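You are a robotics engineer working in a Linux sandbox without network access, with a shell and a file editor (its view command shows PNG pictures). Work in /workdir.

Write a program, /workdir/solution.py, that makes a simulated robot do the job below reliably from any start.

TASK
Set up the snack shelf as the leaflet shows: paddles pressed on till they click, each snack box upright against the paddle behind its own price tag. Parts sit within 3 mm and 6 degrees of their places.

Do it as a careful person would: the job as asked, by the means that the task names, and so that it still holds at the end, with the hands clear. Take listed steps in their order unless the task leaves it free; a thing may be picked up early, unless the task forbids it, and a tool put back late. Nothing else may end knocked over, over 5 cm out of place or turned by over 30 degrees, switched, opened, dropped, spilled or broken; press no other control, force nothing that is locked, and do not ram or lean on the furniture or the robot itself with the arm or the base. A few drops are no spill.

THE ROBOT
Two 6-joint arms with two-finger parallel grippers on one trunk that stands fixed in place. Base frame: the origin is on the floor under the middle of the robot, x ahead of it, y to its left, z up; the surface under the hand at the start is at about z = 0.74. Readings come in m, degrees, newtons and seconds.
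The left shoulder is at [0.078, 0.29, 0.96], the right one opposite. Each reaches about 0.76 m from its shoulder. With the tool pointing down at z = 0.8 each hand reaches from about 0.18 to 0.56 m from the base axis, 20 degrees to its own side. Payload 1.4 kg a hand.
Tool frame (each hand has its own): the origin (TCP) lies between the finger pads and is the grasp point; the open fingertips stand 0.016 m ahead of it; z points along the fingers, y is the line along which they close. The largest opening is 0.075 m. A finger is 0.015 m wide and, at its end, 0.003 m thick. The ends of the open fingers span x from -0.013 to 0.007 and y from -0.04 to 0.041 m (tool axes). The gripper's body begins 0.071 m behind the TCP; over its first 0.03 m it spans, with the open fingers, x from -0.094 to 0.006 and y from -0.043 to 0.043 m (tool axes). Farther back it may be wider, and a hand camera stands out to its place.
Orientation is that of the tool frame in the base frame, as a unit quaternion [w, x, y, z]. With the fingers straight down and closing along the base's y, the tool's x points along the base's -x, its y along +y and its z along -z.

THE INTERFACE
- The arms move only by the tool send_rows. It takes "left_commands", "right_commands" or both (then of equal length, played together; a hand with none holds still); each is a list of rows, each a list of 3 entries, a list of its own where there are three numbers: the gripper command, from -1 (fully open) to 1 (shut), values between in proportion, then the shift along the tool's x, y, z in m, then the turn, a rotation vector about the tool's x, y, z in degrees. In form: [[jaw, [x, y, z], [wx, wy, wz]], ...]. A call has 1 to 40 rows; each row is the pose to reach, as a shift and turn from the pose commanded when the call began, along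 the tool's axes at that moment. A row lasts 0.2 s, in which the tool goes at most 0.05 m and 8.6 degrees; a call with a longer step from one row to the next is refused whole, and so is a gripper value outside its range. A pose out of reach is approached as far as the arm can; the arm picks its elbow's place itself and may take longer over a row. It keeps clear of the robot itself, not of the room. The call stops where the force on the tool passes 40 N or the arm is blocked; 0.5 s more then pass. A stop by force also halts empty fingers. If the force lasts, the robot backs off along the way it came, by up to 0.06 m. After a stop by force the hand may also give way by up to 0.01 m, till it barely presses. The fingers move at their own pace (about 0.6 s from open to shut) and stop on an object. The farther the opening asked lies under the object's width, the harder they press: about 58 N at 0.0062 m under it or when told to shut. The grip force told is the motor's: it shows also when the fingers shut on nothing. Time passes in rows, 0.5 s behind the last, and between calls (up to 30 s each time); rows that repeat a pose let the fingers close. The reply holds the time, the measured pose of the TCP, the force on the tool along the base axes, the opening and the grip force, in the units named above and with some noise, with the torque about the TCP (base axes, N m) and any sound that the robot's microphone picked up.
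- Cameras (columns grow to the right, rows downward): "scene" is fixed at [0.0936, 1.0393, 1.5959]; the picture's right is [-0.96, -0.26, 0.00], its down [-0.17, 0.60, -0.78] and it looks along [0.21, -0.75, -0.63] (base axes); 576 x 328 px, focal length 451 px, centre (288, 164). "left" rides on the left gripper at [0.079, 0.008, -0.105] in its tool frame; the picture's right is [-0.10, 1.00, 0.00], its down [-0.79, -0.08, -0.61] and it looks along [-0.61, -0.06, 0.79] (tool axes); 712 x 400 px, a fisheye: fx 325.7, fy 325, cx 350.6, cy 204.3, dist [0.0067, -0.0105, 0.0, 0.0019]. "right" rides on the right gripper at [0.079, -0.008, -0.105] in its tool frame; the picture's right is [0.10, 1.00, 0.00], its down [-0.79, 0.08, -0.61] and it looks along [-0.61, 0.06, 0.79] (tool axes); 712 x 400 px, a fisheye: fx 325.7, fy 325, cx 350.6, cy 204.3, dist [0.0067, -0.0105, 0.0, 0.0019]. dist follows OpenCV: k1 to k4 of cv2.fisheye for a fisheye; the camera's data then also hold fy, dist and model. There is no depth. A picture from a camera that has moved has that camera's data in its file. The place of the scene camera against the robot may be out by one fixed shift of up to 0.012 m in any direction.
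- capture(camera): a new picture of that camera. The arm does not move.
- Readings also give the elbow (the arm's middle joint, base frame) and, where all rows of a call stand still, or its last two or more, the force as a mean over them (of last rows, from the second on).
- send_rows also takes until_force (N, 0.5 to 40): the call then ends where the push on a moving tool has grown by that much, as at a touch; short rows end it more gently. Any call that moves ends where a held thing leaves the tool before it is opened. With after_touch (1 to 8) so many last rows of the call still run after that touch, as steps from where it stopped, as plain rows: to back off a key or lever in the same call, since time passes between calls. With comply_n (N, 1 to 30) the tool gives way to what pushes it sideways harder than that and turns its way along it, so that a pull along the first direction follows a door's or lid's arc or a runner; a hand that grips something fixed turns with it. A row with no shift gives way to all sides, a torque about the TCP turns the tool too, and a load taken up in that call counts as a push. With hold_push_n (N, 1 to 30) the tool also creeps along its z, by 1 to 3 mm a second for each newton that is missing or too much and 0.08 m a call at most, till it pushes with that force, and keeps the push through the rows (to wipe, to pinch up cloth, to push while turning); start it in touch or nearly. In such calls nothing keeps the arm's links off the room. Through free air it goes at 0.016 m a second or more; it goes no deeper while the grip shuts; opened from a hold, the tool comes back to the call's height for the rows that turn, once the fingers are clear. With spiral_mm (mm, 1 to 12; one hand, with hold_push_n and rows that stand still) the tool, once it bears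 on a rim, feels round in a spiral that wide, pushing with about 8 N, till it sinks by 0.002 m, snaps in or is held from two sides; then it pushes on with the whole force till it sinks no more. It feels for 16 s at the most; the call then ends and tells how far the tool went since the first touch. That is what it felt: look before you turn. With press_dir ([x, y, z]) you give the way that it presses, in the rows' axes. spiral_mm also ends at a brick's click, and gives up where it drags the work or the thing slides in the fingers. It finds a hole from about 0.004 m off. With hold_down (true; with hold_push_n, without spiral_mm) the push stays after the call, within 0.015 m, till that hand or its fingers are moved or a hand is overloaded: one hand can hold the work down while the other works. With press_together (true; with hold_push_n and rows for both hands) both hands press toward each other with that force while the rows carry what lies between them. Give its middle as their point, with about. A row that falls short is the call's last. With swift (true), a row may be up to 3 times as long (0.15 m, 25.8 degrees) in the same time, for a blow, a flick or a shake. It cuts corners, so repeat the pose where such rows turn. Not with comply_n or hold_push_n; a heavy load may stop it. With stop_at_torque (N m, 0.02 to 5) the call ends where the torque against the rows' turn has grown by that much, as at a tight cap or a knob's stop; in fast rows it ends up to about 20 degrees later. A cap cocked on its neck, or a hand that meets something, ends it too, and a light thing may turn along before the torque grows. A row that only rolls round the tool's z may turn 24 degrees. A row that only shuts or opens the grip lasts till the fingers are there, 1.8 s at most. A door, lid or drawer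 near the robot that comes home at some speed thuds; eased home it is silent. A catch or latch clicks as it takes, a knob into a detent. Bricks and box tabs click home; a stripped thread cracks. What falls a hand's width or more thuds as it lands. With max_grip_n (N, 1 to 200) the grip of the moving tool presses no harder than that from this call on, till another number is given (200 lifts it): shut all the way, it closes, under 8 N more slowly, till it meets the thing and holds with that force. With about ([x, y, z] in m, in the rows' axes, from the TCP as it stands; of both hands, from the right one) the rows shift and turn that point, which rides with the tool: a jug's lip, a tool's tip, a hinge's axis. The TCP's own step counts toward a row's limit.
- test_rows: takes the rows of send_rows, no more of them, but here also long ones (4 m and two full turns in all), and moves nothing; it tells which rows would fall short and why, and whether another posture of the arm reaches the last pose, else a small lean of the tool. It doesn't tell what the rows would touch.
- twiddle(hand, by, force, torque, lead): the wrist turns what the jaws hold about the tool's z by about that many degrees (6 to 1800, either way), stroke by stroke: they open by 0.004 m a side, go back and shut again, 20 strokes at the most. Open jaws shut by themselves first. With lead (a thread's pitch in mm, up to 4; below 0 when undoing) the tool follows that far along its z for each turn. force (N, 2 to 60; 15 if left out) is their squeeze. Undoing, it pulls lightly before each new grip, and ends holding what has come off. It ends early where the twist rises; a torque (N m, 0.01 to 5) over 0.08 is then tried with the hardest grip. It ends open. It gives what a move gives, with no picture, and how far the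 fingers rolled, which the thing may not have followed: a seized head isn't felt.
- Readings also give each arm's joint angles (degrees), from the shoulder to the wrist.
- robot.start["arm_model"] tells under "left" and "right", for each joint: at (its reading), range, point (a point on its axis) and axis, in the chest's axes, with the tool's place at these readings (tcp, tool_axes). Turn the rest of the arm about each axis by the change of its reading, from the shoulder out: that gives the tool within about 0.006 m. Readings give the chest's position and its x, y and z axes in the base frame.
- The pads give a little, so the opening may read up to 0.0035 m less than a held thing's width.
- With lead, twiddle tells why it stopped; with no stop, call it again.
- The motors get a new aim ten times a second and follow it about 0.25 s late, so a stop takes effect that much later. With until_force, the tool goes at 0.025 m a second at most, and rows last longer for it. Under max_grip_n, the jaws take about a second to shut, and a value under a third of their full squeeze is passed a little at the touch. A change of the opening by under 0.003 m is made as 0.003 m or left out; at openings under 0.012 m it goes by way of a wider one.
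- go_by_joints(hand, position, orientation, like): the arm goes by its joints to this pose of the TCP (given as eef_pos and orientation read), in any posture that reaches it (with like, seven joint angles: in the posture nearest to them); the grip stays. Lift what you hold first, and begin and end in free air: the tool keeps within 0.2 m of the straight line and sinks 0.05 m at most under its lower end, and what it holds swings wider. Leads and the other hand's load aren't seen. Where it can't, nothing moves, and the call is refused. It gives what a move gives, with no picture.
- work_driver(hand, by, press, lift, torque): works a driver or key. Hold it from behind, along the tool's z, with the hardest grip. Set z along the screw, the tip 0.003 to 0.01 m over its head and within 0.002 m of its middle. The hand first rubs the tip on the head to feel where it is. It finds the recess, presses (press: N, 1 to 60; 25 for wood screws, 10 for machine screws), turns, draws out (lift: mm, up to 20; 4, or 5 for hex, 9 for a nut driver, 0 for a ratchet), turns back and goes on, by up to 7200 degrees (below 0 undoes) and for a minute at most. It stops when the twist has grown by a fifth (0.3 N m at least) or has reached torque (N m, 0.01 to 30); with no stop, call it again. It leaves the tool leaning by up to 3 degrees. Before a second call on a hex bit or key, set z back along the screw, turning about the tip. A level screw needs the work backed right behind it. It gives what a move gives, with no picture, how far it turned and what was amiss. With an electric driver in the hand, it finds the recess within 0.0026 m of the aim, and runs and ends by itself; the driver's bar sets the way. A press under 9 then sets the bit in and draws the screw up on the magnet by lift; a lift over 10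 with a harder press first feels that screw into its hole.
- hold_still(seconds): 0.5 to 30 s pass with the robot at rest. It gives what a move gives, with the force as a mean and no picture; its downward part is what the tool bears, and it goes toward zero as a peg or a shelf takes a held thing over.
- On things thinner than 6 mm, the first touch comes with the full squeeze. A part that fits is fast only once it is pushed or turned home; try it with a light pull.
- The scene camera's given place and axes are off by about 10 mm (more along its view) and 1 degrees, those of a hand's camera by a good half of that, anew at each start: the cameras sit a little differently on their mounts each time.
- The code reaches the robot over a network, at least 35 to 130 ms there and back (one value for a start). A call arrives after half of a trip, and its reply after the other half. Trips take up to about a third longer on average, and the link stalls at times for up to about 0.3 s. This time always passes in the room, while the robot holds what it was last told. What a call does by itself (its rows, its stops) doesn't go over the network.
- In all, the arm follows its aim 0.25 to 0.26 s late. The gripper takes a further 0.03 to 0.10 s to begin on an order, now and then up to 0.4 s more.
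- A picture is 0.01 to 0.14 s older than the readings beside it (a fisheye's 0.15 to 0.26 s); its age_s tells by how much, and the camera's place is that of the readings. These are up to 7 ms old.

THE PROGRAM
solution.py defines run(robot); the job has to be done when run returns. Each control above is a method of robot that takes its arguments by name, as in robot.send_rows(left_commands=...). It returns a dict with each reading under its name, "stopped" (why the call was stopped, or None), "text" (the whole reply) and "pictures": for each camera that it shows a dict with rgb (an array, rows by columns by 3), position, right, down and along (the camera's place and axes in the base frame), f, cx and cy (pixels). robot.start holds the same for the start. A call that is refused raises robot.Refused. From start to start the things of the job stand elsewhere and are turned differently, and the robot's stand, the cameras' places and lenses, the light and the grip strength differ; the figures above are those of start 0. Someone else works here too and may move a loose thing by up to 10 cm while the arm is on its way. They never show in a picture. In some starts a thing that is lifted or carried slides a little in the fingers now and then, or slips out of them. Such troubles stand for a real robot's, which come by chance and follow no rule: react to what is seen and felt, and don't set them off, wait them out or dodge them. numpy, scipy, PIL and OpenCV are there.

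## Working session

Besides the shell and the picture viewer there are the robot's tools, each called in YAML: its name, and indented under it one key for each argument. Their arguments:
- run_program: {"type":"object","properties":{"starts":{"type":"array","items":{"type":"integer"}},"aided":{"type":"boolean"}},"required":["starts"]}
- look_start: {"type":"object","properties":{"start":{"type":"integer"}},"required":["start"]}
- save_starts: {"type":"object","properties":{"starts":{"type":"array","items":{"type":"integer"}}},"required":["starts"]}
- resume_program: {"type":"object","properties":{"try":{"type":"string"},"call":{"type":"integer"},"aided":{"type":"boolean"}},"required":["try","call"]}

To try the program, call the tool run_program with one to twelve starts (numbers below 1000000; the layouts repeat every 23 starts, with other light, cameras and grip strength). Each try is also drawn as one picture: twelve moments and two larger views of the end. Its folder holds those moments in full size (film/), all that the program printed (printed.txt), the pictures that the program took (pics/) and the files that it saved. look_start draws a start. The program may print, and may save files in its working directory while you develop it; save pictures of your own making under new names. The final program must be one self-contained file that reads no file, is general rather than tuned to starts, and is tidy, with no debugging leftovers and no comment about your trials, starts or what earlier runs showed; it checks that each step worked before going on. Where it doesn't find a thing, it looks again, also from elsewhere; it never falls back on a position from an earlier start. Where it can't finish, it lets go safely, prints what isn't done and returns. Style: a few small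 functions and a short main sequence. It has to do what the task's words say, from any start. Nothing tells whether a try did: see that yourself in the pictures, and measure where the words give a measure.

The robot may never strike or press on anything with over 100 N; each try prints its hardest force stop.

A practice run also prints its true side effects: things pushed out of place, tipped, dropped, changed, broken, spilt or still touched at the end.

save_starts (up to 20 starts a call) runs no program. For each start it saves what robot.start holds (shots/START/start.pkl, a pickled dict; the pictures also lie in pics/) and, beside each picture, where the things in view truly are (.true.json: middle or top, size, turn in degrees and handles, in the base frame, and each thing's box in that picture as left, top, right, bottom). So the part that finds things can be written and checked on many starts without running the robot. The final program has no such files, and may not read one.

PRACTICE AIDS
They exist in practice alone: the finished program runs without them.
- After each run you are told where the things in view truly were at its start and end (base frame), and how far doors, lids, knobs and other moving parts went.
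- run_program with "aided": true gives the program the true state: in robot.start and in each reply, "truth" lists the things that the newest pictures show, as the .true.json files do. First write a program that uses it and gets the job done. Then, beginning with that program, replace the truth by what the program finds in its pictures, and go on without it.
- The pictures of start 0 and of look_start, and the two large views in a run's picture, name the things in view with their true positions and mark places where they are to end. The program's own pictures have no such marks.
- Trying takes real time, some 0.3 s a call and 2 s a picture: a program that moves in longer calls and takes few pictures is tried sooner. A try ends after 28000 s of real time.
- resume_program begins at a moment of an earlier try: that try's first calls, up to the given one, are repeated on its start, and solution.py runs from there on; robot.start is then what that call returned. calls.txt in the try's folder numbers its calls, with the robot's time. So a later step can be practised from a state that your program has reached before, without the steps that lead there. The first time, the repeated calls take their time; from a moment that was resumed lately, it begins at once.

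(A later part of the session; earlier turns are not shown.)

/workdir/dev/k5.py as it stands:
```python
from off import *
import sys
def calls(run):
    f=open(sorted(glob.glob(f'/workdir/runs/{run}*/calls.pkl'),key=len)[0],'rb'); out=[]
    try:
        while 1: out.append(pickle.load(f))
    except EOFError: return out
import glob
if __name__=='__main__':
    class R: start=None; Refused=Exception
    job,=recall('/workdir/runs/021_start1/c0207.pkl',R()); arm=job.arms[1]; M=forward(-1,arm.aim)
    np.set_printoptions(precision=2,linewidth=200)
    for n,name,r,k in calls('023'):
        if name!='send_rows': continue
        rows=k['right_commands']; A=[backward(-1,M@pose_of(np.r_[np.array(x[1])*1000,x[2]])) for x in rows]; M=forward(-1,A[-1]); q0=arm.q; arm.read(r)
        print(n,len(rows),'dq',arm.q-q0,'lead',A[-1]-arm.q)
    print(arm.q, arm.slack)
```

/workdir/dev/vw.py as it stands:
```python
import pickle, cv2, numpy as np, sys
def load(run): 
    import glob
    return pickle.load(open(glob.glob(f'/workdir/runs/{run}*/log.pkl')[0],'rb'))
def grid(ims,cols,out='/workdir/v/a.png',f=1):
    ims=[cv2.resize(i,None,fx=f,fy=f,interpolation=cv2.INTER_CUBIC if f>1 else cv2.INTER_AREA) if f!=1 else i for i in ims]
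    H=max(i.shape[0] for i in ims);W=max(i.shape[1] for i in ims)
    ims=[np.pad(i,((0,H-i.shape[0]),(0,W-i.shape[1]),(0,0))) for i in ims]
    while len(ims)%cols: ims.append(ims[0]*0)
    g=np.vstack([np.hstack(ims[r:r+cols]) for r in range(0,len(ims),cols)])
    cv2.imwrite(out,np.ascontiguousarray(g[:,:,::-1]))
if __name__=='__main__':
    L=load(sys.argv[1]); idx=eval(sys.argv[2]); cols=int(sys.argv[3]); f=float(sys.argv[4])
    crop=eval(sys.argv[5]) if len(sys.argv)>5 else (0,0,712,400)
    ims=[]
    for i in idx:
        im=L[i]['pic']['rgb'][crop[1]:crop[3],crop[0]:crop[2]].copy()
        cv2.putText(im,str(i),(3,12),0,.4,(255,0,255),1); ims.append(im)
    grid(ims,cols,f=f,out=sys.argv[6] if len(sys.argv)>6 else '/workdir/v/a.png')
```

```bash
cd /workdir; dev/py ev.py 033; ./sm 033
```

```text
033_start27 14 yelbox(0.6 0.7 -0.5 0 0) redbox(0.7 0.3 -0.5 0 0) grebox(0.9 -0.0 -0.5 0 0)
033_start31 14 yelbox(1.5 0.3 -0.5 0 0) redbox(-2.3 0.2 -0.5 0 0) grebox(2.1 -0.2 -0.5 0 0)
033_start33 14 yelbox(1.4 0.2 -0.5 0 0) redbox(0.4 -0.3 -0.5 0 0) grebox(1.5 -0.7 -0.5 0 0)
033_start37 14 yelbox(-0.2 -0.5 -0.5 0 0) redbox(-0.1 0.3 -0.5 0 0) grebox(0.9 0.1 -0.5 0 0)
033_start39 14 yelbox(0.3 0.1 -0.5 0 0) redbox(-0.1 0.1 -0.5 0 0) grebox(-0.8 -0.8 -0.5 0 0)
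033_start40 14 yelbox(0.2 -0.1 -0.5 -1 0) redbox(-0.8 0.3 -0.5 -1 0) grebox(-0.7 -0.2 -0.5 0 0)
033_start42 14 yelbox(1.9 -0.5 -0.5 0 0) redbox(-0.1 -0.7 -0.5 0 0) grebox(1.0 -0.8 -0.5 0 0)
033_start27 | 44:trR42hh 54>s | 67:trL42h 76>s | 89:trR9(18)hhhh 104>s | 114:trL42h 123>s 
    | 137:paR54h 146>s* | 163:paR54h 171>s* | 186:paR54hhhh 200>s* 
    | 220:diR3h 228>s | 242:diR3hhh 254>s 
    | 274:yTR50h 282>s | 294:gTR50h 302>s | 315:rTR50h 323>s <338 miss [-0.1  0.8 -2.1  1.3 -0.3 -0.3]> 
    | 341:rBL36 <343 miss [ 0.1  0.8 -2.2 -0.1 -0.3  0.1]>h 350>sss | 381:yBL66h 389>ssss 429>s | 442:gBR66h 451>s | 467:rBR66hhh 479>s 
    <497 miss [ 0.2 -1.8  1.2 -0.1 -0.   0.1]> end497
033_start31 | 44:trR42hhhh 58>s | 70:trL42h 79>s | 92:trL42h 100>s | 110:trR42 <114 reach> | 116:trR42hh 126>s 
    | 140:paR54hh 150>s* | 170:paR54hh 180>s* | 197:paR33h 205>s | 215:paR4hh 225>s* 
    | 242:diR3hh 252>s | 266:diR3h 274>s 
    | 290:gTR50h 298>s | 308:yTR50hh 318>s | 331:rTR50h 339>s 
    | 354:rBL66h 363>s | 376:yBL66hh 386>s | 399:gBR66hh 410>s 
    end427
033_start33 | 44:trL42hhhh 59>s | 71:trL42h 79>s | 89:trL42h 97>s | 107:trL42 <110 reach> | 112:trL42 <115 reach> | 117:trL42 <120 reach> | 122:trL42h 131>s | 142:trL42h 150>s 
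    | 167:paR4h 176>s* | 193:paR4hh 203>s* | 218:paR24(22)h 226>s | 236:paR33h 244>s | 254:paR33hhh 266>s | 276:paL54h 285>s* 
    | 302:diL3h 310>s | 323:diR3h 332>s 
    | 349:yTL50 <351 miss [-0.1  0.7 -2.6  0.4 -0.1 -0.2]>h 358>s | 370:rTR50hhh 383>s | 395:gTR50hh 405>s 
    | 420:gBR66hh 430>s | 443:rBL66h 452>s | 465:yBL66h 473>s 
    end489
033_start37 -rack | 44:trL42h 53>s | 67:trL42hhhh 81>s | 91:trL42hh 101>s | 111:trL42h 119>s 
    | 134:paR4h 143>s | 153:paL4h 162>s* | 175:paR54hh 186>s* | 202:paR54h 210>s* 
    | 228:diL3h 237>ssss 278>s | 291:diR3h 300>s <316 miss [ 0.1  0.6 -3.1  0.6  0.1 -0. ]> 
    | 317:yTR50hh 327>s | 339:rTR50hh 349>s | 362:gTR50h 370>s 
    | 387:gBR66hh 397>s | 409:rBL66h 418>ss | 438:yBL66h 446>s <461 miss [-0.1  0.7 -2.2  1.8  0.1  0. ]> 
    end463
033_start39 <20 miss [ 0.2 -0.9  2.  -1.3 -0.2  0.3]> <33 miss [ 0.4  1.1 -2.4  0.7  0.6  0.1]> | 44:trR42hh 54>s | 67:trL42hhhh 82>s | 92:trR42h 101>s | 113:trL42h 122>s 
    | 137:paR54h 146>s* | 163:paR54hh 173>s* | 189:paR54h 197>s* 
    | 216:diR3hh 226>s | 242:diR3h 250>s <267 miss [ 0.3 -2.2  3.2 -2.3 -0.3 -0.4]> <269 miss [ 0.3  2.6 -3.1 -0.  -0.2  0.2]> 
    | 270:yTR50hhh 282>s | 296:rTR50h 304>s | 319:gTR50h 327>s !!341:MISSING shelf LOOK341 
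    | 369:rBL66h 378>s | 393:gBR66h 402>s | 413:yBL66hhhh 428>s 
    end446
033_start40 <33 miss [-0.5  1.  -1.8  0.8  0.3 -0. ]> | 44:trL42h 53>s | 66:trR42hhh 79>s | 89:trL42h 98>s | 108:trR42h 117>s 
    | 131:paR54h 139>s* | 157:paR54h 165>s* | 179:paR33(12)hhh 191>s | 201:paR54h 209>s* 
    | 225:diR3hhhh 239>s | 253:diR3h 261>s <276 miss [ 0.1  1.7 -2.8  1.3 -0.   0. ]> <278 miss [-0.2  1.1 -2.7  1.1 -0.1  0.3]> 
    | 279:yTR50hhh 291>s | 306:rTR50h 314>s | 327:gTR50h 335>s 
    | 352:rBL66hhh 365>s | 381:yBL66h 389>s | 402:gBR66h 411>s | 425:gBR66hhh 437>ss 
    end463
033_start42 | 44:trR42h 52>s | 62:trL42h 71>s | 81:trL42h 90>s | 104:trR9(16)h 113>s | 123:trR42hh 133>s 
    | 151:paR54h 159>s* | 177:paR54hh 187>s* | 203:paR33(20)hhhh 217>s | 228:paL33h 237>s | 247:paR54h 256>s* <273 miss [ 0.6 -1.1  2.2 -0.5  0.1  0.2]> 
    | 274:diR3h 282>s | 296:diR3h 304>s 
    | 324:rTR50h 332>s | 344:yTR50h 352>s | 364:gTR50h 372>s 
    | 387:rBL66h 396>s | 410:yBL66hh 420>s | 432:yBL66hhhh 446>s | 458:gBR66h 467>s 
    end485
```

run_program:
  starts: [43,44,45,55,57,58,64]
  aided: true

```text
start 43: the program ran to its end; ended at 947 s after 411 calls; force stops 0; side effects: none; picture: runs/034_start43/film.png
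truly, at the start (base frame, m): spare snack shelf middle [0.477, 0.054, 0.775], turned -100.0 degrees; lane divider middle [0.378, -0.142, 0.775], turned -95.0 degrees; lane divider middle [0.374, -0.186, 0.775], turned -95.0 degrees; pusher track middle [0.409, 0.243, 0.755], turned -91.0 degrees; yellow price tag middle [0.451, -0.266, 0.761], turned -84.0 degrees; yellow oat bites box middle [0.418, 0.39, 0.787], turned -115.0 degrees; pusher track middle [0.42, 0.307, 0.755], turned -93.0 degrees; red price tag middle [0.379, -0.274, 0.761], turned -84.0 degrees; red raisins box middle [0.472, 0.505, 0.787], turned -63.0 degrees; pusher track middle [0.273, 0.5, 0.755], turned -32.0 degrees; green price tag middle [0.415, -0.27, 0.761], turned -84.0 degrees; green apple chips box middle [0.314, -0.295, 0.787], turned -115.0 degrees; pusher paddle middle [0.63, -0.263, 0.777], turned -70.0 degrees; pusher paddle middle [0.571, -0.196, 0.777], turned -87.0 degrees; pusher paddle middle [0.528, -0.38, 0.753], turned -161.0 degrees; tag block middle [0.415, -0.27, 0.747], turned -84.0 degrees
truly, at the end (base frame, m): spare snack shelf middle [0.477, 0.054, 0.775], turned -100.0 degrees; lane divider middle [0.49, 0.097, 0.783], turned -100.0 degrees; lane divider middle [0.474, 0.009, 0.783], turned -100.0 degrees; pusher track middle [0.482, 0.053, 0.767], turned -100.0 degrees; yellow price tag middle [0.406, 0.157, 0.775], turned 81.0 degrees; yellow oat bites box middle [0.527, 0.136, 0.813], turned -100.0 degrees; pusher track middle [0.498, 0.142, 0.767], turned -100.0 degrees; red price tag middle [0.391, 0.068, 0.775], turned -100.0 degrees; red raisins box middle [0.512, 0.049, 0.813], turned -100.0 degrees; pusher track middle [0.467, -0.036, 0.767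], turned -100.0 degrees; green price tag middle [0.375, -0.021, 0.775], turned -100.0 degrees; green apple chips box middle [0.497, -0.04, 0.813], turned -100.0 degrees; pusher paddle middle [0.527, -0.046, 0.804], turned -100.0 degrees; tag block middle [0.412, -0.27, 0.747], turned -84.0 degrees; divider rack middle [0.376, -0.165, 0.75], turned -5.0 degrees
The shelf is set up.

start 44: the program ran to its end; ended at 1111 s after 473 calls; force stops 0; side effects: none; picture: runs/034_start44/film.png
truly, at the start (base frame, m): spare snack shelf middle [0.477, 0.005, 0.775], turned -92.0 degrees; lane divider middle [0.385, -0.189, 0.775], turned -93.0 degrees; lane divider middle [0.382, -0.233, 0.775], turned -93.0 degrees; pusher track middle [0.491, 0.204, 0.755], turned -105.0 degrees; yellow price tag middle [0.397, -0.3, 0.761], turned -84.0 degrees; yellow oat bites box middle [0.392, 0.464, 0.787], turned 162.0 degrees; pusher track middle [0.259, 0.212, 0.755], turned 159.0 degrees; red price tag middle [0.325, -0.308, 0.761], turned -84.0 degrees; red raisins box middle [0.573, 0.415, 0.787], turned -57.0 degrees; pusher track middle [0.435, 0.324, 0.755], turned -95.0 degrees; green price tag middle [0.361, -0.304, 0.761], turned -84.0 degrees; green apple chips box middle [0.339, -0.434, 0.787], turned -134.0 degrees; pusher paddle middle [0.629, -0.326, 0.753], turned 117.0 degrees; pusher paddle middle [0.454, -0.306, 0.777], turned -95.0 degrees; pusher paddle middle [0.503, -0.433, 0.753], turned -135.0 degrees; tag block middle [0.361, -0.304, 0.747], turned -84.0 degrees
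truly, at the end (base frame, m): spare snack shelf middle [0.477, 0.005, 0.775], turned -92.0 degrees; lane divider middle [0.485, 0.05, 0.783], turned -92.0 degrees; lane divider middle [0.481, -0.041, 0.783], turned -92.0 degrees; pusher track middle [0.483, 0.005, 0.767], turned -93.0 degrees; yellow price tag middle [0.393, 0.097, 0.775], turned -92.0 degrees; yellow oat bites box middle [0.516, 0.093, 0.813], turned 88.0 degrees; pusher track middle [0.486, 0.095, 0.767], turned -93.0 degrees; red price tag middle [0.39, 0.007, 0.775], turned -92.0 degrees; red raisins box middle [0.513, 0.003, 0.813], turned -92.0 degrees; pusher track middle [0.48, -0.085, 0.767], turned -93.0 degrees; green price tag middle [0.387, -0.083, 0.775], turned -92.0 degrees; green apple chips box middle [0.509, -0.089, 0.813], turned -91.0 degrees; pusher paddle middle [0.541, -0.088, 0.804], turned -91.0 degrees; tag block middle [0.363, -0.305, 0.747], turned -84.0 degrees; divider rack middle [0.384, -0.211, 0.75], turned -4.0 degrees
The shelf is set up.

start 45: the program ran to its end; ended at 1162 s after 507 calls; force stops 0; side effects: none; picture: runs/034_start45/film.png
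truly, at the start (base frame, m): spare snack shelf middle [0.47, 0.048, 0.775], turned -89.0 degrees; lane divider middle [0.519, -0.145, 0.775], turned -86.0 degrees; lane divider middle [0.523, -0.189, 0.775], turned -86.0 degrees; pusher track middle [0.28, 0.312, 0.755], turned -2.0 degrees; yellow price tag middle [0.438, -0.272, 0.761], turned -95.0 degrees; yellow oat bites box middle [0.427, 0.383, 0.787], turned -78.0 degrees; pusher track middle [0.239, -0.018, 0.755], turned -47.0 degrees; red price tag middle [0.366, -0.266, 0.761], turned -95.0 degrees; red raisins box middle [0.46, 0.529, 0.787], turned 167.0 degrees; pusher track middle [0.295, 0.539, 0.755], turned -25.0 degrees; green price tag middle [0.402, -0.269, 0.761], turned -95.0 degrees; green apple chips box middle [0.42, -0.41, 0.787], turned -66.0 degrees; pusher paddle middle [0.594, -0.273, 0.753], turned 72.0 degrees; pusher paddle middle [0.498, -0.26, 0.777], turned -108.0 degrees; pusher paddle middle [0.56, -0.379, 0.777], turned -104.0 degrees; tag block middle [0.402, -0.269, 0.747], turned -95.0 degrees
truly, at the end (base frame, m): spare snack shelf middle [0.47, 0.048, 0.775], turned -89.0 degrees; lane divider middle [0.475, 0.093, 0.783], turned -89.0 degrees; lane divider middle [0.476, 0.002, 0.783], turned -89.0 degrees; pusher track middle [0.476, 0.048, 0.767], turned -89.0 degrees; yellow price tag middle [0.382, 0.136, 0.775], turned -89.0 degrees; yellow oat bites box middle [0.504, 0.135, 0.813], turned -89.0 degrees; pusher track middle [0.475, 0.138, 0.767], turned -90.0 degrees; red price tag middle [0.383, 0.046, 0.775], turned -89.0 degrees; red raisins box middle [0.506, 0.049, 0.813], turned 90.0 degrees; pusher track middle [0.477, -0.042, 0.767], turned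 -89.0 degrees; green price tag middle [0.384, -0.044, 0.775], turned -89.0 degrees; green apple chips box middle [0.506, -0.042, 0.813], turned -90.0 degrees; pusher paddle middle [0.538, -0.042, 0.804], turned -90.0 degrees; tag block middle [0.4, -0.27, 0.747], turned -95.0 degrees
The shelf is set up.

start 55: the program ran to its end; ended at 1435 s after 598 calls; force stops 0; side effects: none; picture: runs/034_start55/film.png
truly, at the start (base frame, m): spare snack shelf middle [0.493, -0.131, 0.775], turned 5.0 degrees; lane divider middle [0.457, -0.279, 0.775], turned -101.0 degrees; lane divider middle [0.448, -0.322, 0.775], turned -101.0 degrees; pusher track middle [0.318, 0.046, 0.755], turned -88.0 degrees; yellow price tag middle [0.484, -0.409, 0.761], turned -95.0 degrees; yellow oat bites box middle [0.448, 0.293, 0.787], turned -80.0 degrees; pusher track middle [0.581, 0.242, 0.755], turned -172.0 degrees; red price tag middle [0.412, -0.403, 0.761], turned -95.0 degrees; red raisins box middle [0.507, 0.328, 0.787], turned -90.0 degrees; pusher track middle [0.311, 0.209, 0.755], turned 7.0 degrees; green price tag middle [0.448, -0.406, 0.761], turned -95.0 degrees; green apple chips box middle [0.428, -0.542, 0.787], turned -60.0 degrees; pusher paddle middle [0.637, -0.305, 0.753], turned 37.0 degrees; pusher paddle middle [0.541, -0.402, 0.753], turned 1.0 degrees; pusher paddle middle [0.529, -0.505, 0.777], turned -109.0 degrees; tag block middle [0.448, -0.406, 0.747], turned -95.0 degrees
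truly, at the end (base frame, m): spare snack shelf middle [0.493, -0.131, 0.775], turned 5.0 degrees; lane divider middle [0.448, -0.13, 0.783], turned -175.0 degrees; lane divider middle [0.537, -0.122, 0.783], turned 5.0 degrees; pusher track middle [0.582, -0.118, 0.767], turned 6.0 degrees; yellow price tag middle [0.41, -0.226, 0.775], turned -175.0 degrees; yellow oat bites box middle [0.4, -0.104, 0.813], turned -175.0 degrees; pusher track middle [0.403, -0.134, 0.767], turned 4.0 degrees; red price tag middle [0.5, -0.219, 0.775], turned -175.0 degrees; red raisins box middle [0.49, -0.096, 0.813], turned -175.0 degrees; pusher track middle [0.493, -0.126, 0.767], turned 4.0 degrees; green price tag middle [0.589, -0.211, 0.775], turned 5.0 degrees; green apple chips box middle [0.578, -0.089, 0.813], turned 5.0 degrees; pusher paddle middle [0.399, -0.073, 0.804], turned 5.0 degrees; pusher paddle middle [0.488, -0.065, 0.804], turned 5.0 degrees; pusher paddle middle [0.576, -0.057, 0.804], turned 5.0 degrees; tag block middle [0.447, -0.406, 0.747], turned -94.0 degrees
The shelf is set up.

start 57: the program ran to its end; ended at 1854 s after 762 calls; force stops 0; side effects: none; picture: runs/034_start57/film.png
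truly, at the start (base frame, m): spare snack shelf middle [0.462, -0.104, 0.775], turned 173.0 degrees; lane divider middle [0.597, -0.252, 0.775], turned -91.0 degrees; lane divider middle [0.597, -0.296, 0.775], turned -91.0 degrees; pusher track middle [0.584, 0.065, 0.755], turned 86.0 degrees; yellow price tag middle [0.371, -0.371, 0.761], turned -79.0 degrees; yellow oat bites box middle [0.435, 0.306, 0.787], turned 22.0 degrees; pusher track middle [0.356, 0.178, 0.755], turned 13.0 degrees; red price tag middle [0.3, -0.385, 0.761], turned -79.0 degrees; red raisins box middle [0.507, 0.328, 0.787], turned -90.0 degrees; pusher track middle [0.724, 0.248, 0.755], turned 111.0 degrees; green price tag middle [0.336, -0.378, 0.761], turned -79.0 degrees; green apple chips box middle [0.483, -0.397, 0.787], turned -78.0 degrees; pusher paddle middle [0.641, -0.453, 0.777], turned -111.0 degrees; pusher paddle middle [0.561, -0.42, 0.777], turned -62.0 degrees; pusher paddle middle [0.42, -0.528, 0.777], turned -92.0 degrees; tag block middle [0.336, -0.378, 0.747], turned -79.0 degrees
truly, at the end (base frame, m): spare snack shelf middle [0.462, -0.104, 0.775], turned 173.0 degrees; lane divider middle [0.507, -0.115, 0.783], turned -6.0 degrees; lane divider middle [0.417, -0.104, 0.783], turned -6.0 degrees; pusher track middle [0.462, -0.11, 0.767], turned 173.0 degrees; yellow oat bites box middle [0.547, -0.15, 0.813], turned -6.0 degrees; pusher track middle [0.551, -0.12, 0.767], turned 174.0 degrees; red price tag middle [0.472, -0.018, 0.775], turned -7.0 degrees; red raisins box middle [0.458, -0.139, 0.813], turned 174.0 degrees; pusher track middle [0.372, -0.099, 0.767], turned 174.0 degrees; green price tag middle [0.384, -0.008, 0.775], turned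 -7.0 degrees; green apple chips box middle [0.371, -0.129, 0.813], turned -6.0 degrees; pusher paddle middle [0.365, -0.16, 0.804], turned 174.0 degrees; pusher paddle middle [0.454, -0.17, 0.804], turned 174.0 degrees; tag block middle [0.339, -0.378, 0.747], turned -79.0 degrees; divider rack middle [0.597, -0.272, 0.75], turned -2.0 degrees
The shelf is set up.

start 58: the program ran to its end; ended at 2286 s after 900 calls; force stops 0; side effects: snack divider2 is still touched; picture: runs/034_start58/film.png
truly, at the start (base frame, m): spare snack shelf middle [0.508, -0.134, 0.775], turned 14.0 degrees; lane divider middle [0.458, -0.298, 0.775], turned -87.0 degrees; lane divider middle [0.461, -0.342, 0.775], turned -87.0 degrees; pusher track middle [0.573, 0.089, 0.755], turned -85.0 degrees; yellow price tag middle [0.399, -0.411, 0.761], turned -84.0 degrees; yellow oat bites box middle [0.412, 0.276, 0.787], turned -83.0 degrees; pusher track middle [0.557, 0.186, 0.755], turned -106.0 degrees; red price tag middle [0.327, -0.419, 0.761], turned -84.0 degrees; red raisins box middle [0.483, 0.299, 0.787], turned 8.0 degrees; pusher track middle [0.459, 0.418, 0.755], turned 76.0 degrees; green price tag middle [0.363, -0.415, 0.761], turned -84.0 degrees; green apple chips box middle [0.421, -0.524, 0.787], turned 41.0 degrees; pusher paddle middle [0.637, -0.388, 0.753], turned 14.0 degrees; pusher paddle middle [0.483, -0.43, 0.777], turned -105.0 degrees; pusher paddle middle [0.522, -0.505, 0.777], turned -77.0 degrees; tag block middle [0.363, -0.415, 0.747], turned -84.0 degrees
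truly, at the end (base frame, m): spare snack shelf middle [0.508, -0.133, 0.775], turned 14.0 degrees; lane divider middle [0.459, -0.298, 0.775], turned -87.0 degrees; lane divider middle [0.467, -0.152, 0.859], turned -165.0 degrees; pusher track middle [0.419, -0.15, 0.767], turned 15.0 degrees; yellow price tag middle [0.399, -0.411, 0.761], turned -84.0 degrees; yellow oat bites box middle [0.412, 0.276, 0.787], turned -83.0 degrees; pusher track middle [0.507, -0.127, 0.767], turned 15.0 degrees; red price tag middle [0.327, -0.419, 0.761], turned -84.0 degrees; red raisins box middle [0.483, 0.299, 0.787], turned 8.0 degrees; pusher track middle [0.594, -0.105, 0.767], turned 15.0 degrees; green price tag middle [0.363, -0.415, 0.761], turned -84.0 degrees; green apple chips box middle [0.421, -0.524, 0.787], turned 41.0 degrees; pusher paddle middle [0.491, -0.069, 0.804], turned 14.0 degrees; pusher paddle middle [0.578, -0.047, 0.804], turned 14.0 degrees; pusher paddle middle [0.404, -0.091, 0.804], turned 14.0 degrees; divider rack middle [0.46, -0.32, 0.75], turned 3.0 degrees
CUT

start 64: the program ran to its end; ended at 1102 s after 498 calls; force stops 0; side effects: none; picture: runs/034_start64/film.png
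truly, at the start (base frame, m): spare snack shelf middle [0.524, 0.143, 0.775], turned -71.0 degrees; lane divider middle [0.593, -0.058, 0.775], turned -99.0 degrees; lane divider middle [0.587, -0.102, 0.775], turned -99.0 degrees; pusher track middle [0.288, 0.158, 0.755], turned -171.0 degrees; yellow price tag middle [0.378, -0.141, 0.761], turned -89.0 degrees; yellow oat bites box middle [0.313, 0.492, 0.787], turned -4.0 degrees; pusher track middle [0.419, 0.378, 0.755], turned -121.0 degrees; red price tag middle [0.306, -0.142, 0.761], turned -89.0 degrees; red raisins box middle [0.467, 0.519, 0.787], turned -109.0 degrees; pusher track middle [0.559, 0.51, 0.755], turned -11.0 degrees; green price tag middle [0.342, -0.141, 0.761], turned -89.0 degrees; green apple chips box middle [0.385, -0.338, 0.787], turned 147.0 degrees; pusher paddle middle [0.633, -0.207, 0.753], turned 88.0 degrees; pusher paddle middle [0.517, -0.196, 0.777], turned -107.0 degrees; pusher paddle middle [0.549, -0.333, 0.753], turned -94.0 degrees; tag block middle [0.342, -0.141, 0.747], turned -89.0 degrees
truly, at the end (base frame, m): spare snack shelf middle [0.524, 0.143, 0.775], turned -71.0 degrees; lane divider middle [0.515, 0.187, 0.783], turned -71.0 degrees; lane divider middle [0.544, 0.102, 0.783], turned -71.0 degrees; pusher track middle [0.558, 0.059, 0.767], turned -71.0 degrees; yellow price tag middle [0.412, 0.201, 0.775], turned -71.0 degrees; yellow oat bites box middle [0.529, 0.238, 0.813], turned -71.0 degrees; pusher track middle [0.529, 0.145, 0.767], turned -71.0 degrees; red price tag middle [0.441, 0.116, 0.775], turned -71.0 degrees; red raisins box middle [0.558, 0.155, 0.813], turned -71.0 degrees; pusher track middle [0.5, 0.23, 0.767],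 turned -71.0 degrees; green price tag middle [0.47, 0.029, 0.775], turned -70.0 degrees; green apple chips box middle [0.583, 0.069, 0.813], turned 109.0 degrees; tag block middle [0.339, -0.136, 0.747], turned -90.0 degrees
truly, parts that move: deposit bin drawer slides from 0 (shut) to 260 (open) mm: 0 at the start, 0 to 0 on the way, 0 at the end
The shelf is set up.
```

```bash
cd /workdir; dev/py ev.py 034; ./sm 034
```

```text
034_start43 14 yelbox(0.3 -0.1 -0.5 0 0) redbox(-1.4 -0.0 -0.5 0 0) grebox(-1.2 0.3 -0.5 0 0)
034_start44 14 yelbox(0.4 0.5 -0.5 0 0) redbox(0.5 0.3 -0.5 0 0) grebox(2.6 -0.8 -0.5 1 0)
034_start45 14 yelbox(3.1 -0.5 -0.5 0 0) redbox(-0.9 0.3 -0.5 -1 0) grebox(0.1 -1.0 -0.5 -1 0)
034_start55 14 yelbox(-0.4 -0.2 -0.5 0 0) redbox(-0.0 0.2 -0.5 0 0) grebox(-1.8 -0.2 -0.5 0 0)
034_start57 14 yelbox(0.6 -0.0 -0.5 1 0) redbox(0.3 -0.4 -0.5 1 0) grebox(-2.2 -0.1 -0.5 1 0)
034_start58 14 landiv(-43.2 -153.1 -8.5 79 0) landiv(0.9 -13.7 75.5 1 3) yeltag(-84.4 -155.6 -14.0 82 0) yelbox(99.0 384.2 -26.5 83 0) redtag(-246.2 -145.5 -14.0 82 0) redbox(83.5 388.9 -26.5 -6 0) gretag(-300.3 -150.6 -14.0 82 0) grebox(-271.2 -392.9 -26.5 27 0)
034_start64 14 yelbox(1.6 -0.3 -0.5 0 0) redbox(-0.5 0.8 -0.5 0 0) grebox(-1.0 -3.0 -0.5 0 0)
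034_start43 | 44:trL42h 53>s | 66:trL42h 74>s | 87:trL42h 95>s 
    | 111:paR54h 120>s* | 137:paR54h 145>s* | 158:paR33(16)h 166>s | 176:paR54h 184>s* 
    | 205:diL3 <207 miss [ 0.4  0.8 -2.   0.3 -0.1  0.1]>h 214>s | 228:diR3h 237>s 
    | 260:yTR4h 268>s | 279:rTR50h 287>s | 300:gTR50h 308>s 
    | 324:gBR66h 332>ss | 354:rBL66h 363>s | 375:yBL66hh 385>ss 
    end411
034_start44 | 44:trL42h 53>s | 66:trL42hh 76>s | 88:trL42h 96>s 
    | 110:paR54h 119>s* | 134:paR33(13)hh 144>s | 154:paR54h 162>s* | 176:paR33(20)hh 186>s | 197:paL33hh 208>s | 218:paR54h 227>s* 
    | 249:diR3hh 259>s | 274:diR3hhh 286>s <304 miss [-0.1  1.6 -4.   1.4 -0.2 -0.1]> 
    | 305:yTR50h 313>s | 326:rTR50h 334>s | 348:gTR50h 356>s 
    | 372:rBL66hh 383>s | 398:rBR66hhh 411>s | 423:yBL66h 432>s | 446:gBR66h 455>s <469 miss [-0.2  0.8 -1.8  0.5  0.2  0.1]> 
    end473
034_start45 | 44:trL42h 53>s | 65:trL42h 73>s | 86:trL42hh 96>s 
    | 112:paR54h LOOK125 | 167:paR54h 175>s* | 188:paR54h 196>s* | 209:paR33(20)h 217>s | 227:paR33(12)h 235>s | 245:paR54h 253>s* <268 miss [-0.2  0.7 -2.2  1.1  0.2  0.4]> 
    | 269:diR3h 277>s | 291:diR3h 299>ss <330 miss [ 0.2  1.3 -3.2  1.9 -0.   0.2]> 
    | 331:yTR50h 339>s | 353:rTR50h 361>s | 374:gTR50h 382>s 
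    | 400:gBR66hhhh 414>s | 429:rBL66h 438>s | 453:yBL66hh 463>s | 477:yBL66hhh 489>s 
    end507
034_start55 | 44:trL42(28)h 53>s | 64:trR9(21)h 73>s | 85:trR42hhh 97>s | 108:trL42hh 119>s | 129:trR42hhh 142>s 
    | 157:paR4h 165>s* | 178:paR33(20)h 186>s | 197:paR33h 205>s | 216:paR4h 224>s* | 239:paR24(21)hh 249>s | 259:paR33h 267>s | 277:paR54h 285>s* 
    | 305:diR3hh 315>s | 329:diR3h 337> 339>s 
    | 357:gTR4h 365>s !!376:MISSING green tag LOOK376 | 402:yTR50h 410>s | 421:rTR50h 429>s 
    | 443:gBR36h 451>sss | 481:rBL66h 490> 495>s | 514:rBR66hh 525>s | 537:yBL66h 546>s | 564:yBR36h 573>ss 
    end598
034_start57 | 43:trL42hh 54>s | 64:trR42h 73> <74 miss [-0.6  2.1  0.4 -0.  -0.6 -0.2]>s | 89:trR42h 97>s | 112:trR42hhh 124>s | 136:trL42h 145>s | 155:trR42 <157 miss [ 0.3 -1.   1.3 -2.6  0.2  0.3]>h <163 stopped in row 10 (right hand): the held thing left the tool; the> !!166:MISSING track LOOK166 | 192:trR42hh 202>s 
    | 218:paR54hhh 230>s | 240:paR54h 248>s* | 263:paR54h 271>s* | 287:paR54hhh 299>s | 309:paR54h 317>ssss 361>ssss 398>ssss 439>s | 449:paR4h 457>s* <478 miss [ 0.1  0.6 -1.8  0.9  0.1  0.2]> 
    | 479:diR3h 487>s | 502:diR3hh 512>s 
    | 530:yTR4hhh 542>s | 555:rTR50h 563>s | 578:gTR50h 586>ss 
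    | 612:yBL36hh 623> !!625:MISSING shelf LOOK625 646>ss <675 miss [-0.9 -1.7  0.4 -3.1  1.6 -0.8]>s 678>s | 688:yBR66h 697>s | 710:rBL66h 719>s | 734:gBR66 <736 miss [ 0.2 -0.7 -0.1 -1.9  0.1  0.5]>hh 745>s 
    end762
034_start58 | 44:trL42(13)h 53>s | 63:trL42h 71>ssss 111>ssss 151>ssss 198> <199 miss [-0.2 -1.3  2.5 -1.2  0.5  0.3]>ss <226 miss [-0.2  0.5 -0.3  1.8  0.1  0.1]>ss 247> 252> <255 miss [-0.1  1.3 -0.8  2.1 -0.1 -0.1]>s <270 miss [ 0.   1.2 -0.6  2.1  0.3 -0. ]>ss <299 miss [-0.1  1.  -1.2  2.4  0.1 -0.1]> <301 miss [ 0.1  0.8 -0.3  1.8  0.4  0.2]>s 311> <314 miss [-0.   1.4 -1.   2.5  0.1 -0.1]> <315 miss [-0.1  1.1 -1.3  2.3  0.2 -0. ]> 316> <319 miss [ 0.1  0.9 -0.7  2.1  0.4 -0. ]>ss <344 miss [-0.   0.8 -0.5  1.9  0.1 -0.4]> <345 miss [-0.1  0.9 -0.2  2.   0.1 -0.2]>s <357 miss [ 0.   0.7 -0.7  2.1  0.1 -0.1]>s 367> 372> 377>ssss 426>s | 437:trR9(22)hh 448>s | 461:trL42hhhh 476>s | 487:trR42hh 498>s | 509:trR42 <510 miss [ 0.6  0.3 -1.9  1.3 -0.3 -0.3]>h 517>s 
    | 533:paR4hhh 545>s* | 559:paR4hh 569>s* | 583:paR24(21)hh 593>s | 603:paR33h 611>s | 622:paR54hh 632>s* 
    | 652:diR3(22)hh 662>s | 677:diL3hh 688> <693 miss [ 0.1  0.6  2.5 -0.9 -0.1 -0.1]> 693> <694 miss [-0.1 -0.3 -2.9  1.7 -0.3 -0.1]> <696 miss [-0.   0.8  2.  -1.1 -0.   0.1]> 698> <702 miss [-0.1  1.5 -2.   1.6 -0.1 -0.2]> 703> <708 miss [ 0.1  0.5  2.8 -1.4  0.1  0.1]> 708> <711 miss [ 0.1  1.   2.  -1.2  0.   0.2]> 713> <714 miss [-0.   0.2 -2.5  2.7 -0.3 -0. ]> 718> 723> <724 miss [ 0.   1.  -2.4  1.1 -0.3  0.1]> <727 miss [ 0.2  0.1  3.9 -1.7 -0.   0.1]> 728> <732 miss [ 0.   0.7  2.  -1.  -0.2  0.2]> <733 miss [ 0.2  1.2  2.  -1.   0.2  0.2]> 733> <736 miss [-0.   0.5  2.  -0.7 -0.1  0.1]> 738> 743> <746 miss [-0.  -0.   2.5 -0.8 -0.   0. ]> <748 miss [-0.1 -0.5  2.5 -1.   0.1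 -0.1]> 748> <751 miss [ 0.  -0.6  3.1 -1.5 -0.1  0. ]> 753> <756 miss [-0.2  0.8  2.9 -2.1 -0.3  0.1]> 758>s | 773:diL3(182)hhh 785>s | 798:diL3(182)h 806>s | 821:diL3(182)hhhh 835>s | 847:diL3(182)h 855>s | 869:diL3(182)h 877>s | 889:diL3(182)hh 899> CUT end900
034_start64 | 44:trL42hh 55>s | 67:trL42h 75>s | 86:trL42h 94>s 
    | 108:paL54hh 118>s* | 132:paR33(22)h 141>s | 151:paR33(14)h 159>s | 169:paL54h 178>s* | 191:paR33(21) !!194:MISSING paddle LOOK194 | 220:paR33(20)h 228>s | 238:paR33h 246>s | 256:paL54h 265>s* 
    | 285:diL3hhh 297>s | 310:diR3h 319> <327 miss [-0.  -0.6  0.1 -1.8  1.  -0.2]>ss <345 miss [-0.  -1.2  1.8 -1.7 -0.3 -0. ]> <347 miss [-0.1  0.9 -2.1  0.9 -0.1  0.1]> 
    | 348:yTL50hh 359>s | 369:gTR50hhh 382>s | 395:rTL50h 404>s 
    | 419:gBR66h 428>ss | 451:rBL66h 460>s | 474:yBL66h 482>s 
    end498
```

```bash
cd /workdir; for d in runs/03[2-4]_*; do echo -n "${d#runs/} "; grep -a INSPECT $d/log.txt | tail -2 | sed 's/.*INSPECT//; s/  */ /g' | tr '\n' '|'; echo; done; cat dev/ev.py; dev/py ev.py 032 | cut -c1-150
```

```text
032_start25  [ 0.5 -0.3 0.3] [ 1.7 -0.2 1.7] [-1.6 -1.2 0.4]| [ 0.3 -0.8 0.4] [ 1.4 -0.7 1.7] [-1.5 -1.6 0.6]|
032_start28  [-1.4 0.3 0.2] [-0.9 0.3 0.9] [ 0. -0.2 -0.1]| [-1.3 0.5 0.2] [-1.1 0.4 0.8] [ 0.2 -0.3 -0.1]|
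032_start32  [-0.3 -0.1 0. ] [-0.4 -0.4 -0.2] [ 0.5 0.6 -0.3]| [-0.3 -0.1 0. ] [-0.4 -0.5 -0.2] [ 0.5 0.6 -0.3]|
032_start34  [0.1 0.2 0.6] [-0.1 0.3 0.5] [1.3 0.2 0.7]| [-0.1 0.2 0.6] [-0.3 0.3 0.5] [1.2 0.2 0.7]|
032_start35  [-0. -0.1 -0.1] [ 0.1 -0.4 -0. ] [0. 0.9 0.3]| [-0. -0.1 -0.1] [ 0.1 -0.3 -0. ] [0. 0.8 0.3]|
032_start38  [ 0.9 -0.9 0.7] [ 1.4 -1.2 0.9] [-1.2 -0.2 0.3]| [ 1.1 -1.3 0.8] [ 1.1 -1.2 1.1] [-1.1 -0.5 0.3]|
032_start41  [-1.3 -0.7 0.9] [-0.4 -0.4 0.3] [ 0.4 -0.1 0.1]| [-1.3 -0.7 0.9] [-0.4 -0.5 0.3] [ 0.4 -0.2 0.1]|
033_start27  [ 0.3 -0.9 0.2] [0.1 0.3 0.5] [-0.8 0.1 0.3]| [ 0.2 -1.3 0.3] [-0. 0.6 0.6] [-0.6 -0.6 0.3]|
033_start31  [-1.3 -0.2 0.3] [0.7 0.2 0.9] [-1.6 -0.1 -0.1]| [-1.4 -0.2 0.5] [ 1. -0. 0.8] [-1.6 -0.1 -0.1]|
033_start33  [ 0.3 -1.4 0. ] [ 0.8 -1.3 0.6] [-1. -0.2 0.2]| [ 0.4 -1.9 0. ] [ 0.9 -1.2 0.6] [-0.8 -0.7 0.2]|
033_start37  [1.3 0.5 0.3] [0.6 0.1 1. ] [-1.8 -1. 0.3]| [1. 0.6 0.2] [0.6 0.3 1. ] [-2. -0.7 0.3]|
033_start39  [0.8 0.3 0.4] [ 1.1 -0.4 0.5] [ 0.6 -0.5 0.1]| [ 0.7 -0.1 0.5] [ 1.6 -0.4 0.6] [ 1.3 -0.9 0.2]|
033_start40  [0.3 0.2 0. ] [ 0.7 -0.1 -0.1] [ 0. 0.4 -0.1]| [0.3 0.1 0.1] [ 0.5 -0. 0. ] [ 0.3 0.3 -0.3]|
033_start42  [-1.6 0.4 0.2] [ 0.1 -0.1 1. ] [-1.1 -0.2 -0.2]| [-0.9 0.2 0.2] [0.4 0.2 0.9] [-1. -0. -0.2]|
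034_start43  [0.7 0.7 0.3] [1.8 0.6 0.9] [-0.9 -0.3 0.1]| [ 0.8 -0.1 0.4] [ 1.6 -0.3 0.9] [-0.4 -1. 0.2]|
034_start44  [0.3 0.1 0.4] [-0.5 0.4 1.6] [-1. -0.6 0.1]| [0.1 0. 0.6] [-0.2 0.4 1.6] [-0.9 -0.7 -0. ]|
034_start45  [-0.5 0.8 0.1] [ 2.1 -0. 0.5] [-0.7 -1. -0. ]| [-0.7 0.1 0.2] [ 2.1 -0.3 0.6] [ 0.3 -1.1 0.2]|
034_start55  [ 1.6 -0.1 0. ] [0.5 2.2 0.4] [ 0.5 -1.6 -0. ]| [ 1.5 -0.1 0. ] [-0.1 -0.3 0.4] [ 0.9 -1.1 0.1]|
034_start57  [-0.7 0. -0.1] [-1.4 0.3 0.8] [-1.5 0.2 0.2]| [-0.8 0. -0.1] [-1.3 0.3 0.8] [-1.5 0.2 0.2]|
034_start58  [-0.2 0.1 0.2] [-0.3 0.1 0.4] [ 0.1 -0.1 -0.4]| [-0.2 0.1 0.3] [-0.3 0. 0.3] [ 0.1 0. -0.4]|
034_start64  [-0.4 0.7 0.4] [ 0.8 -1.6 0.6] [-2. 0.1 0.1]| [-0.1 0.9 0.5] [ 0.7 -1.6 0.6] [-1.5 -0.1 0.3]|
"""final places in the shelf's frame, from the truth logged in aided runs"""
from k5 import *
def score(T):
    S=[t for t in T if t['name']=='spare snack shelf'][0]; out=[]
    want=lambda t:{'pusher track':(LANES,5,27.5),'lane divider':(GUIDES,5,43.5),'pusher paddle':(LANES,66.3,63.5)}.get(t['name']) or \
      ([LANES[['yellow','red','green'].index(t['name'].split()[0])]],*((-87,35) if 'tag' in t['name'] else (35.3,73.5)))
    P=[t for t in T if t['name'].split()[0] in('pusher','lane','yellow','red','green')]
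    best=None
    for dx,dy,da in grid([-.4,0,.4],[-.4,0,.4],[-.4,-.2,0,.2,.4]):
        M=inv(flat(S['centre'][0]*1000+dx,S['centre'][1]*1000+dy,S['yaw']+da)); E=[]
        for t in P:
            p=carry(M,np.array([t['centre']])*1000-[0,0,740])[0]; xs,y,z=want(t); x=min(xs,key=lambda x:abs(x-p[0])); E.append([*(p-[x,y,z]),(t['yaw']-S['yaw']+90)%180-90,t['tilt']])
        E=np.array(E); c=sum(min(norm(e[:2]),2)**2 for e,t in zip(E,P) if 'box' not in t['name'])
        if best is None or c<best[0]: best=c,E
    for t,e in zip(P,best[1]):
        if 'box' in t['name'] or norm(e[:3])>1.9 or abs(e[3:]).max()>2: out.append(f"{t['name'].split()[0][:3]}{t['name'].split()[-1][:3]}({e[0]:.1f} {e[1]:.1f} {e[2]:.1f} {e[3]:.0f} {e[4]:.0f})")
    return len(P),' '.join(out)
if __name__=='__main__':
  for d in sorted(glob.glob(f'/workdir/runs/{sys.argv[1]}*')):
    T=[]
    for c in calls(d.split('/')[-1])[-12:]:
        t=c[2].get('truth') or []
        if any(x['name']=='spare snack shelf' for x in t): T=t
    print(d.split('/')[-1],*score(T))
032_start25 14 yelbox(1.2 0.3 -0.5 0 0) redbox(-0.8 -0.3 -0.5 1 0) grebox(0.2 0.1 -0.5 1 0)
032_start28 14 yelbox(0.9 -0.3 -0.5 0 0) redbox(-0.3 -0.3 -0.5 0 0) grebox(0.7 0.3 -0.5 0 0)
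032_start32 14 yelbox(82.6 391.4 -26.5 -85 0) redbox(54.4 421.1 -26.5 85 0) grebox(-3.2 -0.3 -0.5 0 0)
032_start34 14 landiv(-106.1 126.1 -8.5 -84 0) landiv(-111.1 169.8 -8.5 -84 0) yeltag(149.8 362.3 -14.0 -72 0) yelbox(164.0 -439.9 -26.5 29 0) redtag(
032_start35 14 landiv(-43.7 -151.7 -8.5 79 0) yeltag(-83.9 -155.8 -14.0 82 0) yelbox(97.3 384.8 -26.5 83 0) redtag(-245.6 -145.9 -14.0 82 0) redbox(81
032_start38 14 yelbox(-0.9 -0.6 -0.5 -1 0) redbox(-0.7 -0.6 -0.5 0 0) grebox(0.6 0.4 -0.5 0 0)
032_start41 13 landiv(167.6 -4.1 -8.5 -28 0) landiv(207.4 -23.9 -8.5 -28 0) yeltag(311.9 -142.4 -14.0 -18 0) yelbox(-308.2 -122.2 -26.5 67 0) redbox(-
```

```bash
cd /workdir; ./lg 034_start45 450 507 "CHECKP|moved|fit " | head -70; cat dev/ov.py
```

```text
[453] true red box [-3 3 -1 0 -1]
[453] released [-1.5 0.6 0.5 -0.5 0. -0.5]
[453] PLAN yellow box 2.0 left 66 to [507.9 134.3 26.1]
[455] true yellow box [-7 2 0 1 0]
[457] true yellow box [-8 2 0 1 0]
[457] hover miss [-2.2 1.7 -1.2 -0.3 -0.4 -0.4]
[459] true yellow box [-8 2 0 1 0]
[459] hover miss [-1.6 0.5 0.5 -0.1 -0.2 -0.1]
[461] grip [-0.3 -1.1 -1.1 0.1 0.1 0.2] 64.6 8.2
[463] true yellow box [-10 2 1 0 -1] slip 3.4
[463] PLAN yellow box 1.2 left False to [508.4 134.5 26.2]
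[465] WIDE shelf 0.72 0.97 16.03 1.34 [ 1.7 0.7 -0.8 0.1 0.4 -0.1]
[465] true yellow box [-8 3 0 0 2] slip 3.3
[468] true yellow box [-8 5 0 0 2] slip 3.1
[469] above [ 1.4 2.1 -0.2 0. -0.1 -0.1]
[470] above [-0.9 1.5 -1.1 0.2 -0.1 -0.2]
[471] above [0.5 0.6 0.1 0.3 0.3 0. ]
[472] sunk 0 [ 0. 1.6 -1.2 1.5 0.4 0.1] -1.54
[473] true yellow box [-8 5 1 0 1] slip 3.3
[473] seen [-0.4 1.1 -1.1 1.1 0.4 0.1] [ 0.5 1.1 -0.5]
[477] true yellow box [-6 3 -2 1 0]
[477] released [-2.4 -0.3 -0.1 -0. -0.2 0.3]
[477] PLAN yellow box 3.4 left 66 to [510.1 132.7 27.1]
[479] true yellow box [-6 3 -2 1 0]
[481] true yellow box [-6 3 -2 1 0]
[481] hover miss [-1.3 3.1 -0.3 -0. -0.2 -0.6]
[483] true yellow box [-6 3 -2 1 0]
[483] hover miss [ 0.1 2.2 -0.5 0. 0. -0.1]
[485] true yellow box [-6 3 -2 1 0]
[485] hover miss [-0.9 1.1 0.8 -0. -0.2 -0.3]
[487] grip [1.3 0.2 1.2 0.2 0.4 0.2] 64.2 9.0
[489] true yellow box [-7 4 -1 0 -2] slip 3.9
[489] PLAN yellow box 2.6 left False to [510.4 132.5 27.1]
[491] WIDE shelf 0.72 0.97 11.61 0.89 [ 1.4 -1.1 -0.8 -0.1 0.3 -0.3]
[491] true yellow box [-7 4 0 0 1] slip 4.3
[494] true yellow box [-8 6 0 0 1] slip 4.2
[495] above [ 1.7 0.7 -1.2 0.3 -0.1 0.1]
[496] above [ 1.1 0.9 -2.5 0.2 -0.3 0.1]
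[497] sunk 0 [ 0.2 1.2 -0.2 1.4 0.4 0.1] -0.47
[498] true yellow box [-7 6 0 0 1] slip 4.4
[498] seen [0.8 0.1 0.6 0.8 0.5 0. ] [0.8 0.1 1.2]
[502] true yellow box [-6 4 -1 1 0]
[502] released [ 0.1 -0.3 0. -0.1 -0.1 0.6]
[504] true yellow box [-5 5 -1 0 0]
[504] true red box [-4 6 -1 0 0]
[504] true green box [-4 8 0 0 0]
[504] INSPECT [-0.5 0.8 0.1] [ 2.1 -0. 0.5] [-0.7 -1. -0. ]
[506] WIDE shelf 0.75 0.93 10.54 1.06 [ 1.6 -4.2 0.4 -0. -0. 0.5]
[506] true yellow box [-4 5 1 1 -1]
[506] true red box [-3 7 0 0 -1]
[506] true green box [-3 7 0 0 -1]
[506] INSPECT [-0.7 0.1 0.2] [ 2.1 -0.3 0.6] [ 0.3 -1.1 0.2]
[506] STEP DONE 0 107.99
import sys,glob,cv2
from vw import grid
d=sorted(glob.glob(f'/workdir/runs/{sys.argv[1]}*'),key=len)[0]; cols=int(sys.argv[3]); f=float(sys.argv[4]); c=eval(sys.argv[5]) if len(sys.argv)>5 else (0,0,712,400); ims=[]
for k in eval(sys.argv[2]):
    im=cv2.imread(f'{d}/o{k:04}.jpg')[2*c[1]:2*c[3],2*c[0]:2*c[2],::-1].copy(); cv2.putText(im,str(k),(5,30),0,1,(255,0,255),2); ims.append(im)
grid(ims,cols,f=f/2)
```

```bash
cd /workdir; dev/py ov.py 034_start45 "[502,506]" 1 1.6 "(100,0,612,400)"
```

```text
(no output)
```

View /workdir/v/a.png

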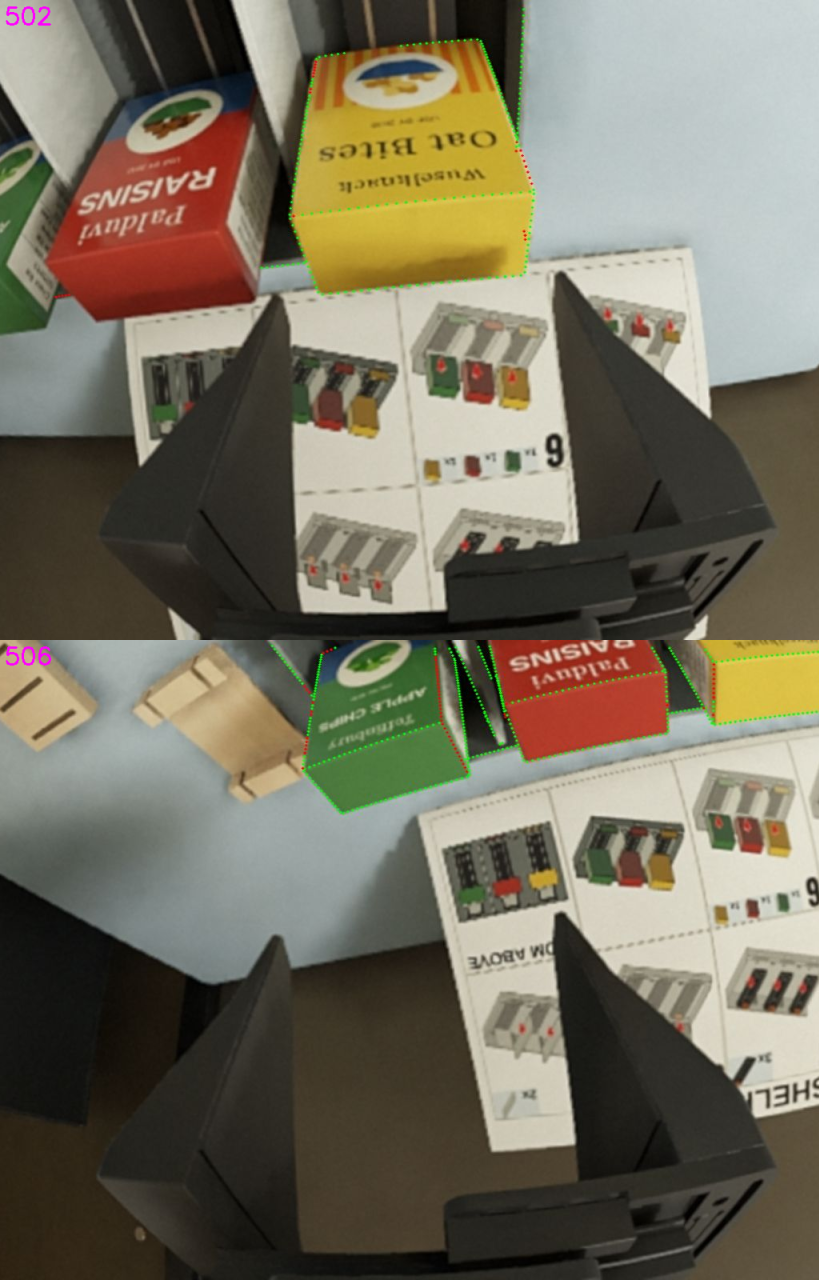

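```bash
cd /workdir; ls runs/034_start45/pics | tail -8; cat > /tmp/t.py <<'EOF'
from k5 import *
C=calls('034_start45')
last=None
for c in C[470:]:
    T=c[2].get('truth') or []
    s=[(t['name'][:12],np.round(np.array(t['centre'])*1000,1).tolist(),t['yaw']) for t in T if t['name'].startswith('yellow oat') or t['name']=='pusher track' and t['centre'][1]>.1]
    if s and s!=last: print(c[0],s); last=s
print([t for t in T if 'oat' in t['name']] or '')
EOF
dev/py /tmp/t.py; dev/py ov.py 034_start45 "[502]" 1 4 "(260,0,460,100)"
```

```text
549_left.json
549_left.png
553_left.json
553_left.png
556_left.json
556_left.png
558_left.json
558_left.png
471 [('yellow oat b', [491.0, 138.0, 826.0], -90.0), ('pusher track', [474.0, 138.0, 767.0], -90.0)]
472 [('yellow oat b', [502.0, 138.0, 814.0], -90.0), ('pusher track', [475.0, 138.0, 767.0], -90.0)]
474 [('yellow oat b', [503.0, 138.0, 814.0], -90.0), ('pusher track', [475.0, 138.0, 767.0], -90.0)]
475 [('yellow oat b', [504.0, 138.0, 813.0], -89.0), ('pusher track', [475.0, 138.0, 767.0], -90.0)]
488 [('yellow oat b', [502.0, 138.0, 864.0], -89.0), ('pusher track', [475.0, 138.0, 767.0], -90.0)]
490 [('yellow oat b', [478.0, 133.0, 885.0], -90.0), ('pusher track', [475.0, 138.0, 767.0], -90.0)]
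492 [('yellow oat b', [489.0, 132.0, 846.0], -90.0), ('pusher track', [475.0, 138.0, 767.0], -90.0)]
493 [('yellow oat b', [490.0, 131.0, 823.0], -90.0), ('pusher track', [475.0, 138.0, 767.0], -90.0)]
495 [('yellow oat b', [492.0, 135.0, 823.0], -90.0), ('pusher track', [475.0, 138.0, 767.0], -90.0)]
496 [('yellow oat b', [492.0, 134.0, 822.0], -90.0), ('pusher track', [475.0, 138.0, 767.0], -90.0)]
497 [('yellow oat b', [503.0, 135.0, 814.0], -90.0), ('pusher track', [475.0, 138.0, 767.0], -90.0)]
500 [('yellow oat b', [504.0, 135.0, 813.0], -89.0), ('pusher track', [475.0, 138.0, 767.0], -90.0)]
[{'name': 'yellow oat bites box', 'centre': [0.504, 0.135, 0.813], 'size': [0.066, 0.036, 0.095], 'yaw': -89.0, 'tilt': 0, 'foot_top_z': [0.766, 0.861]}]
```

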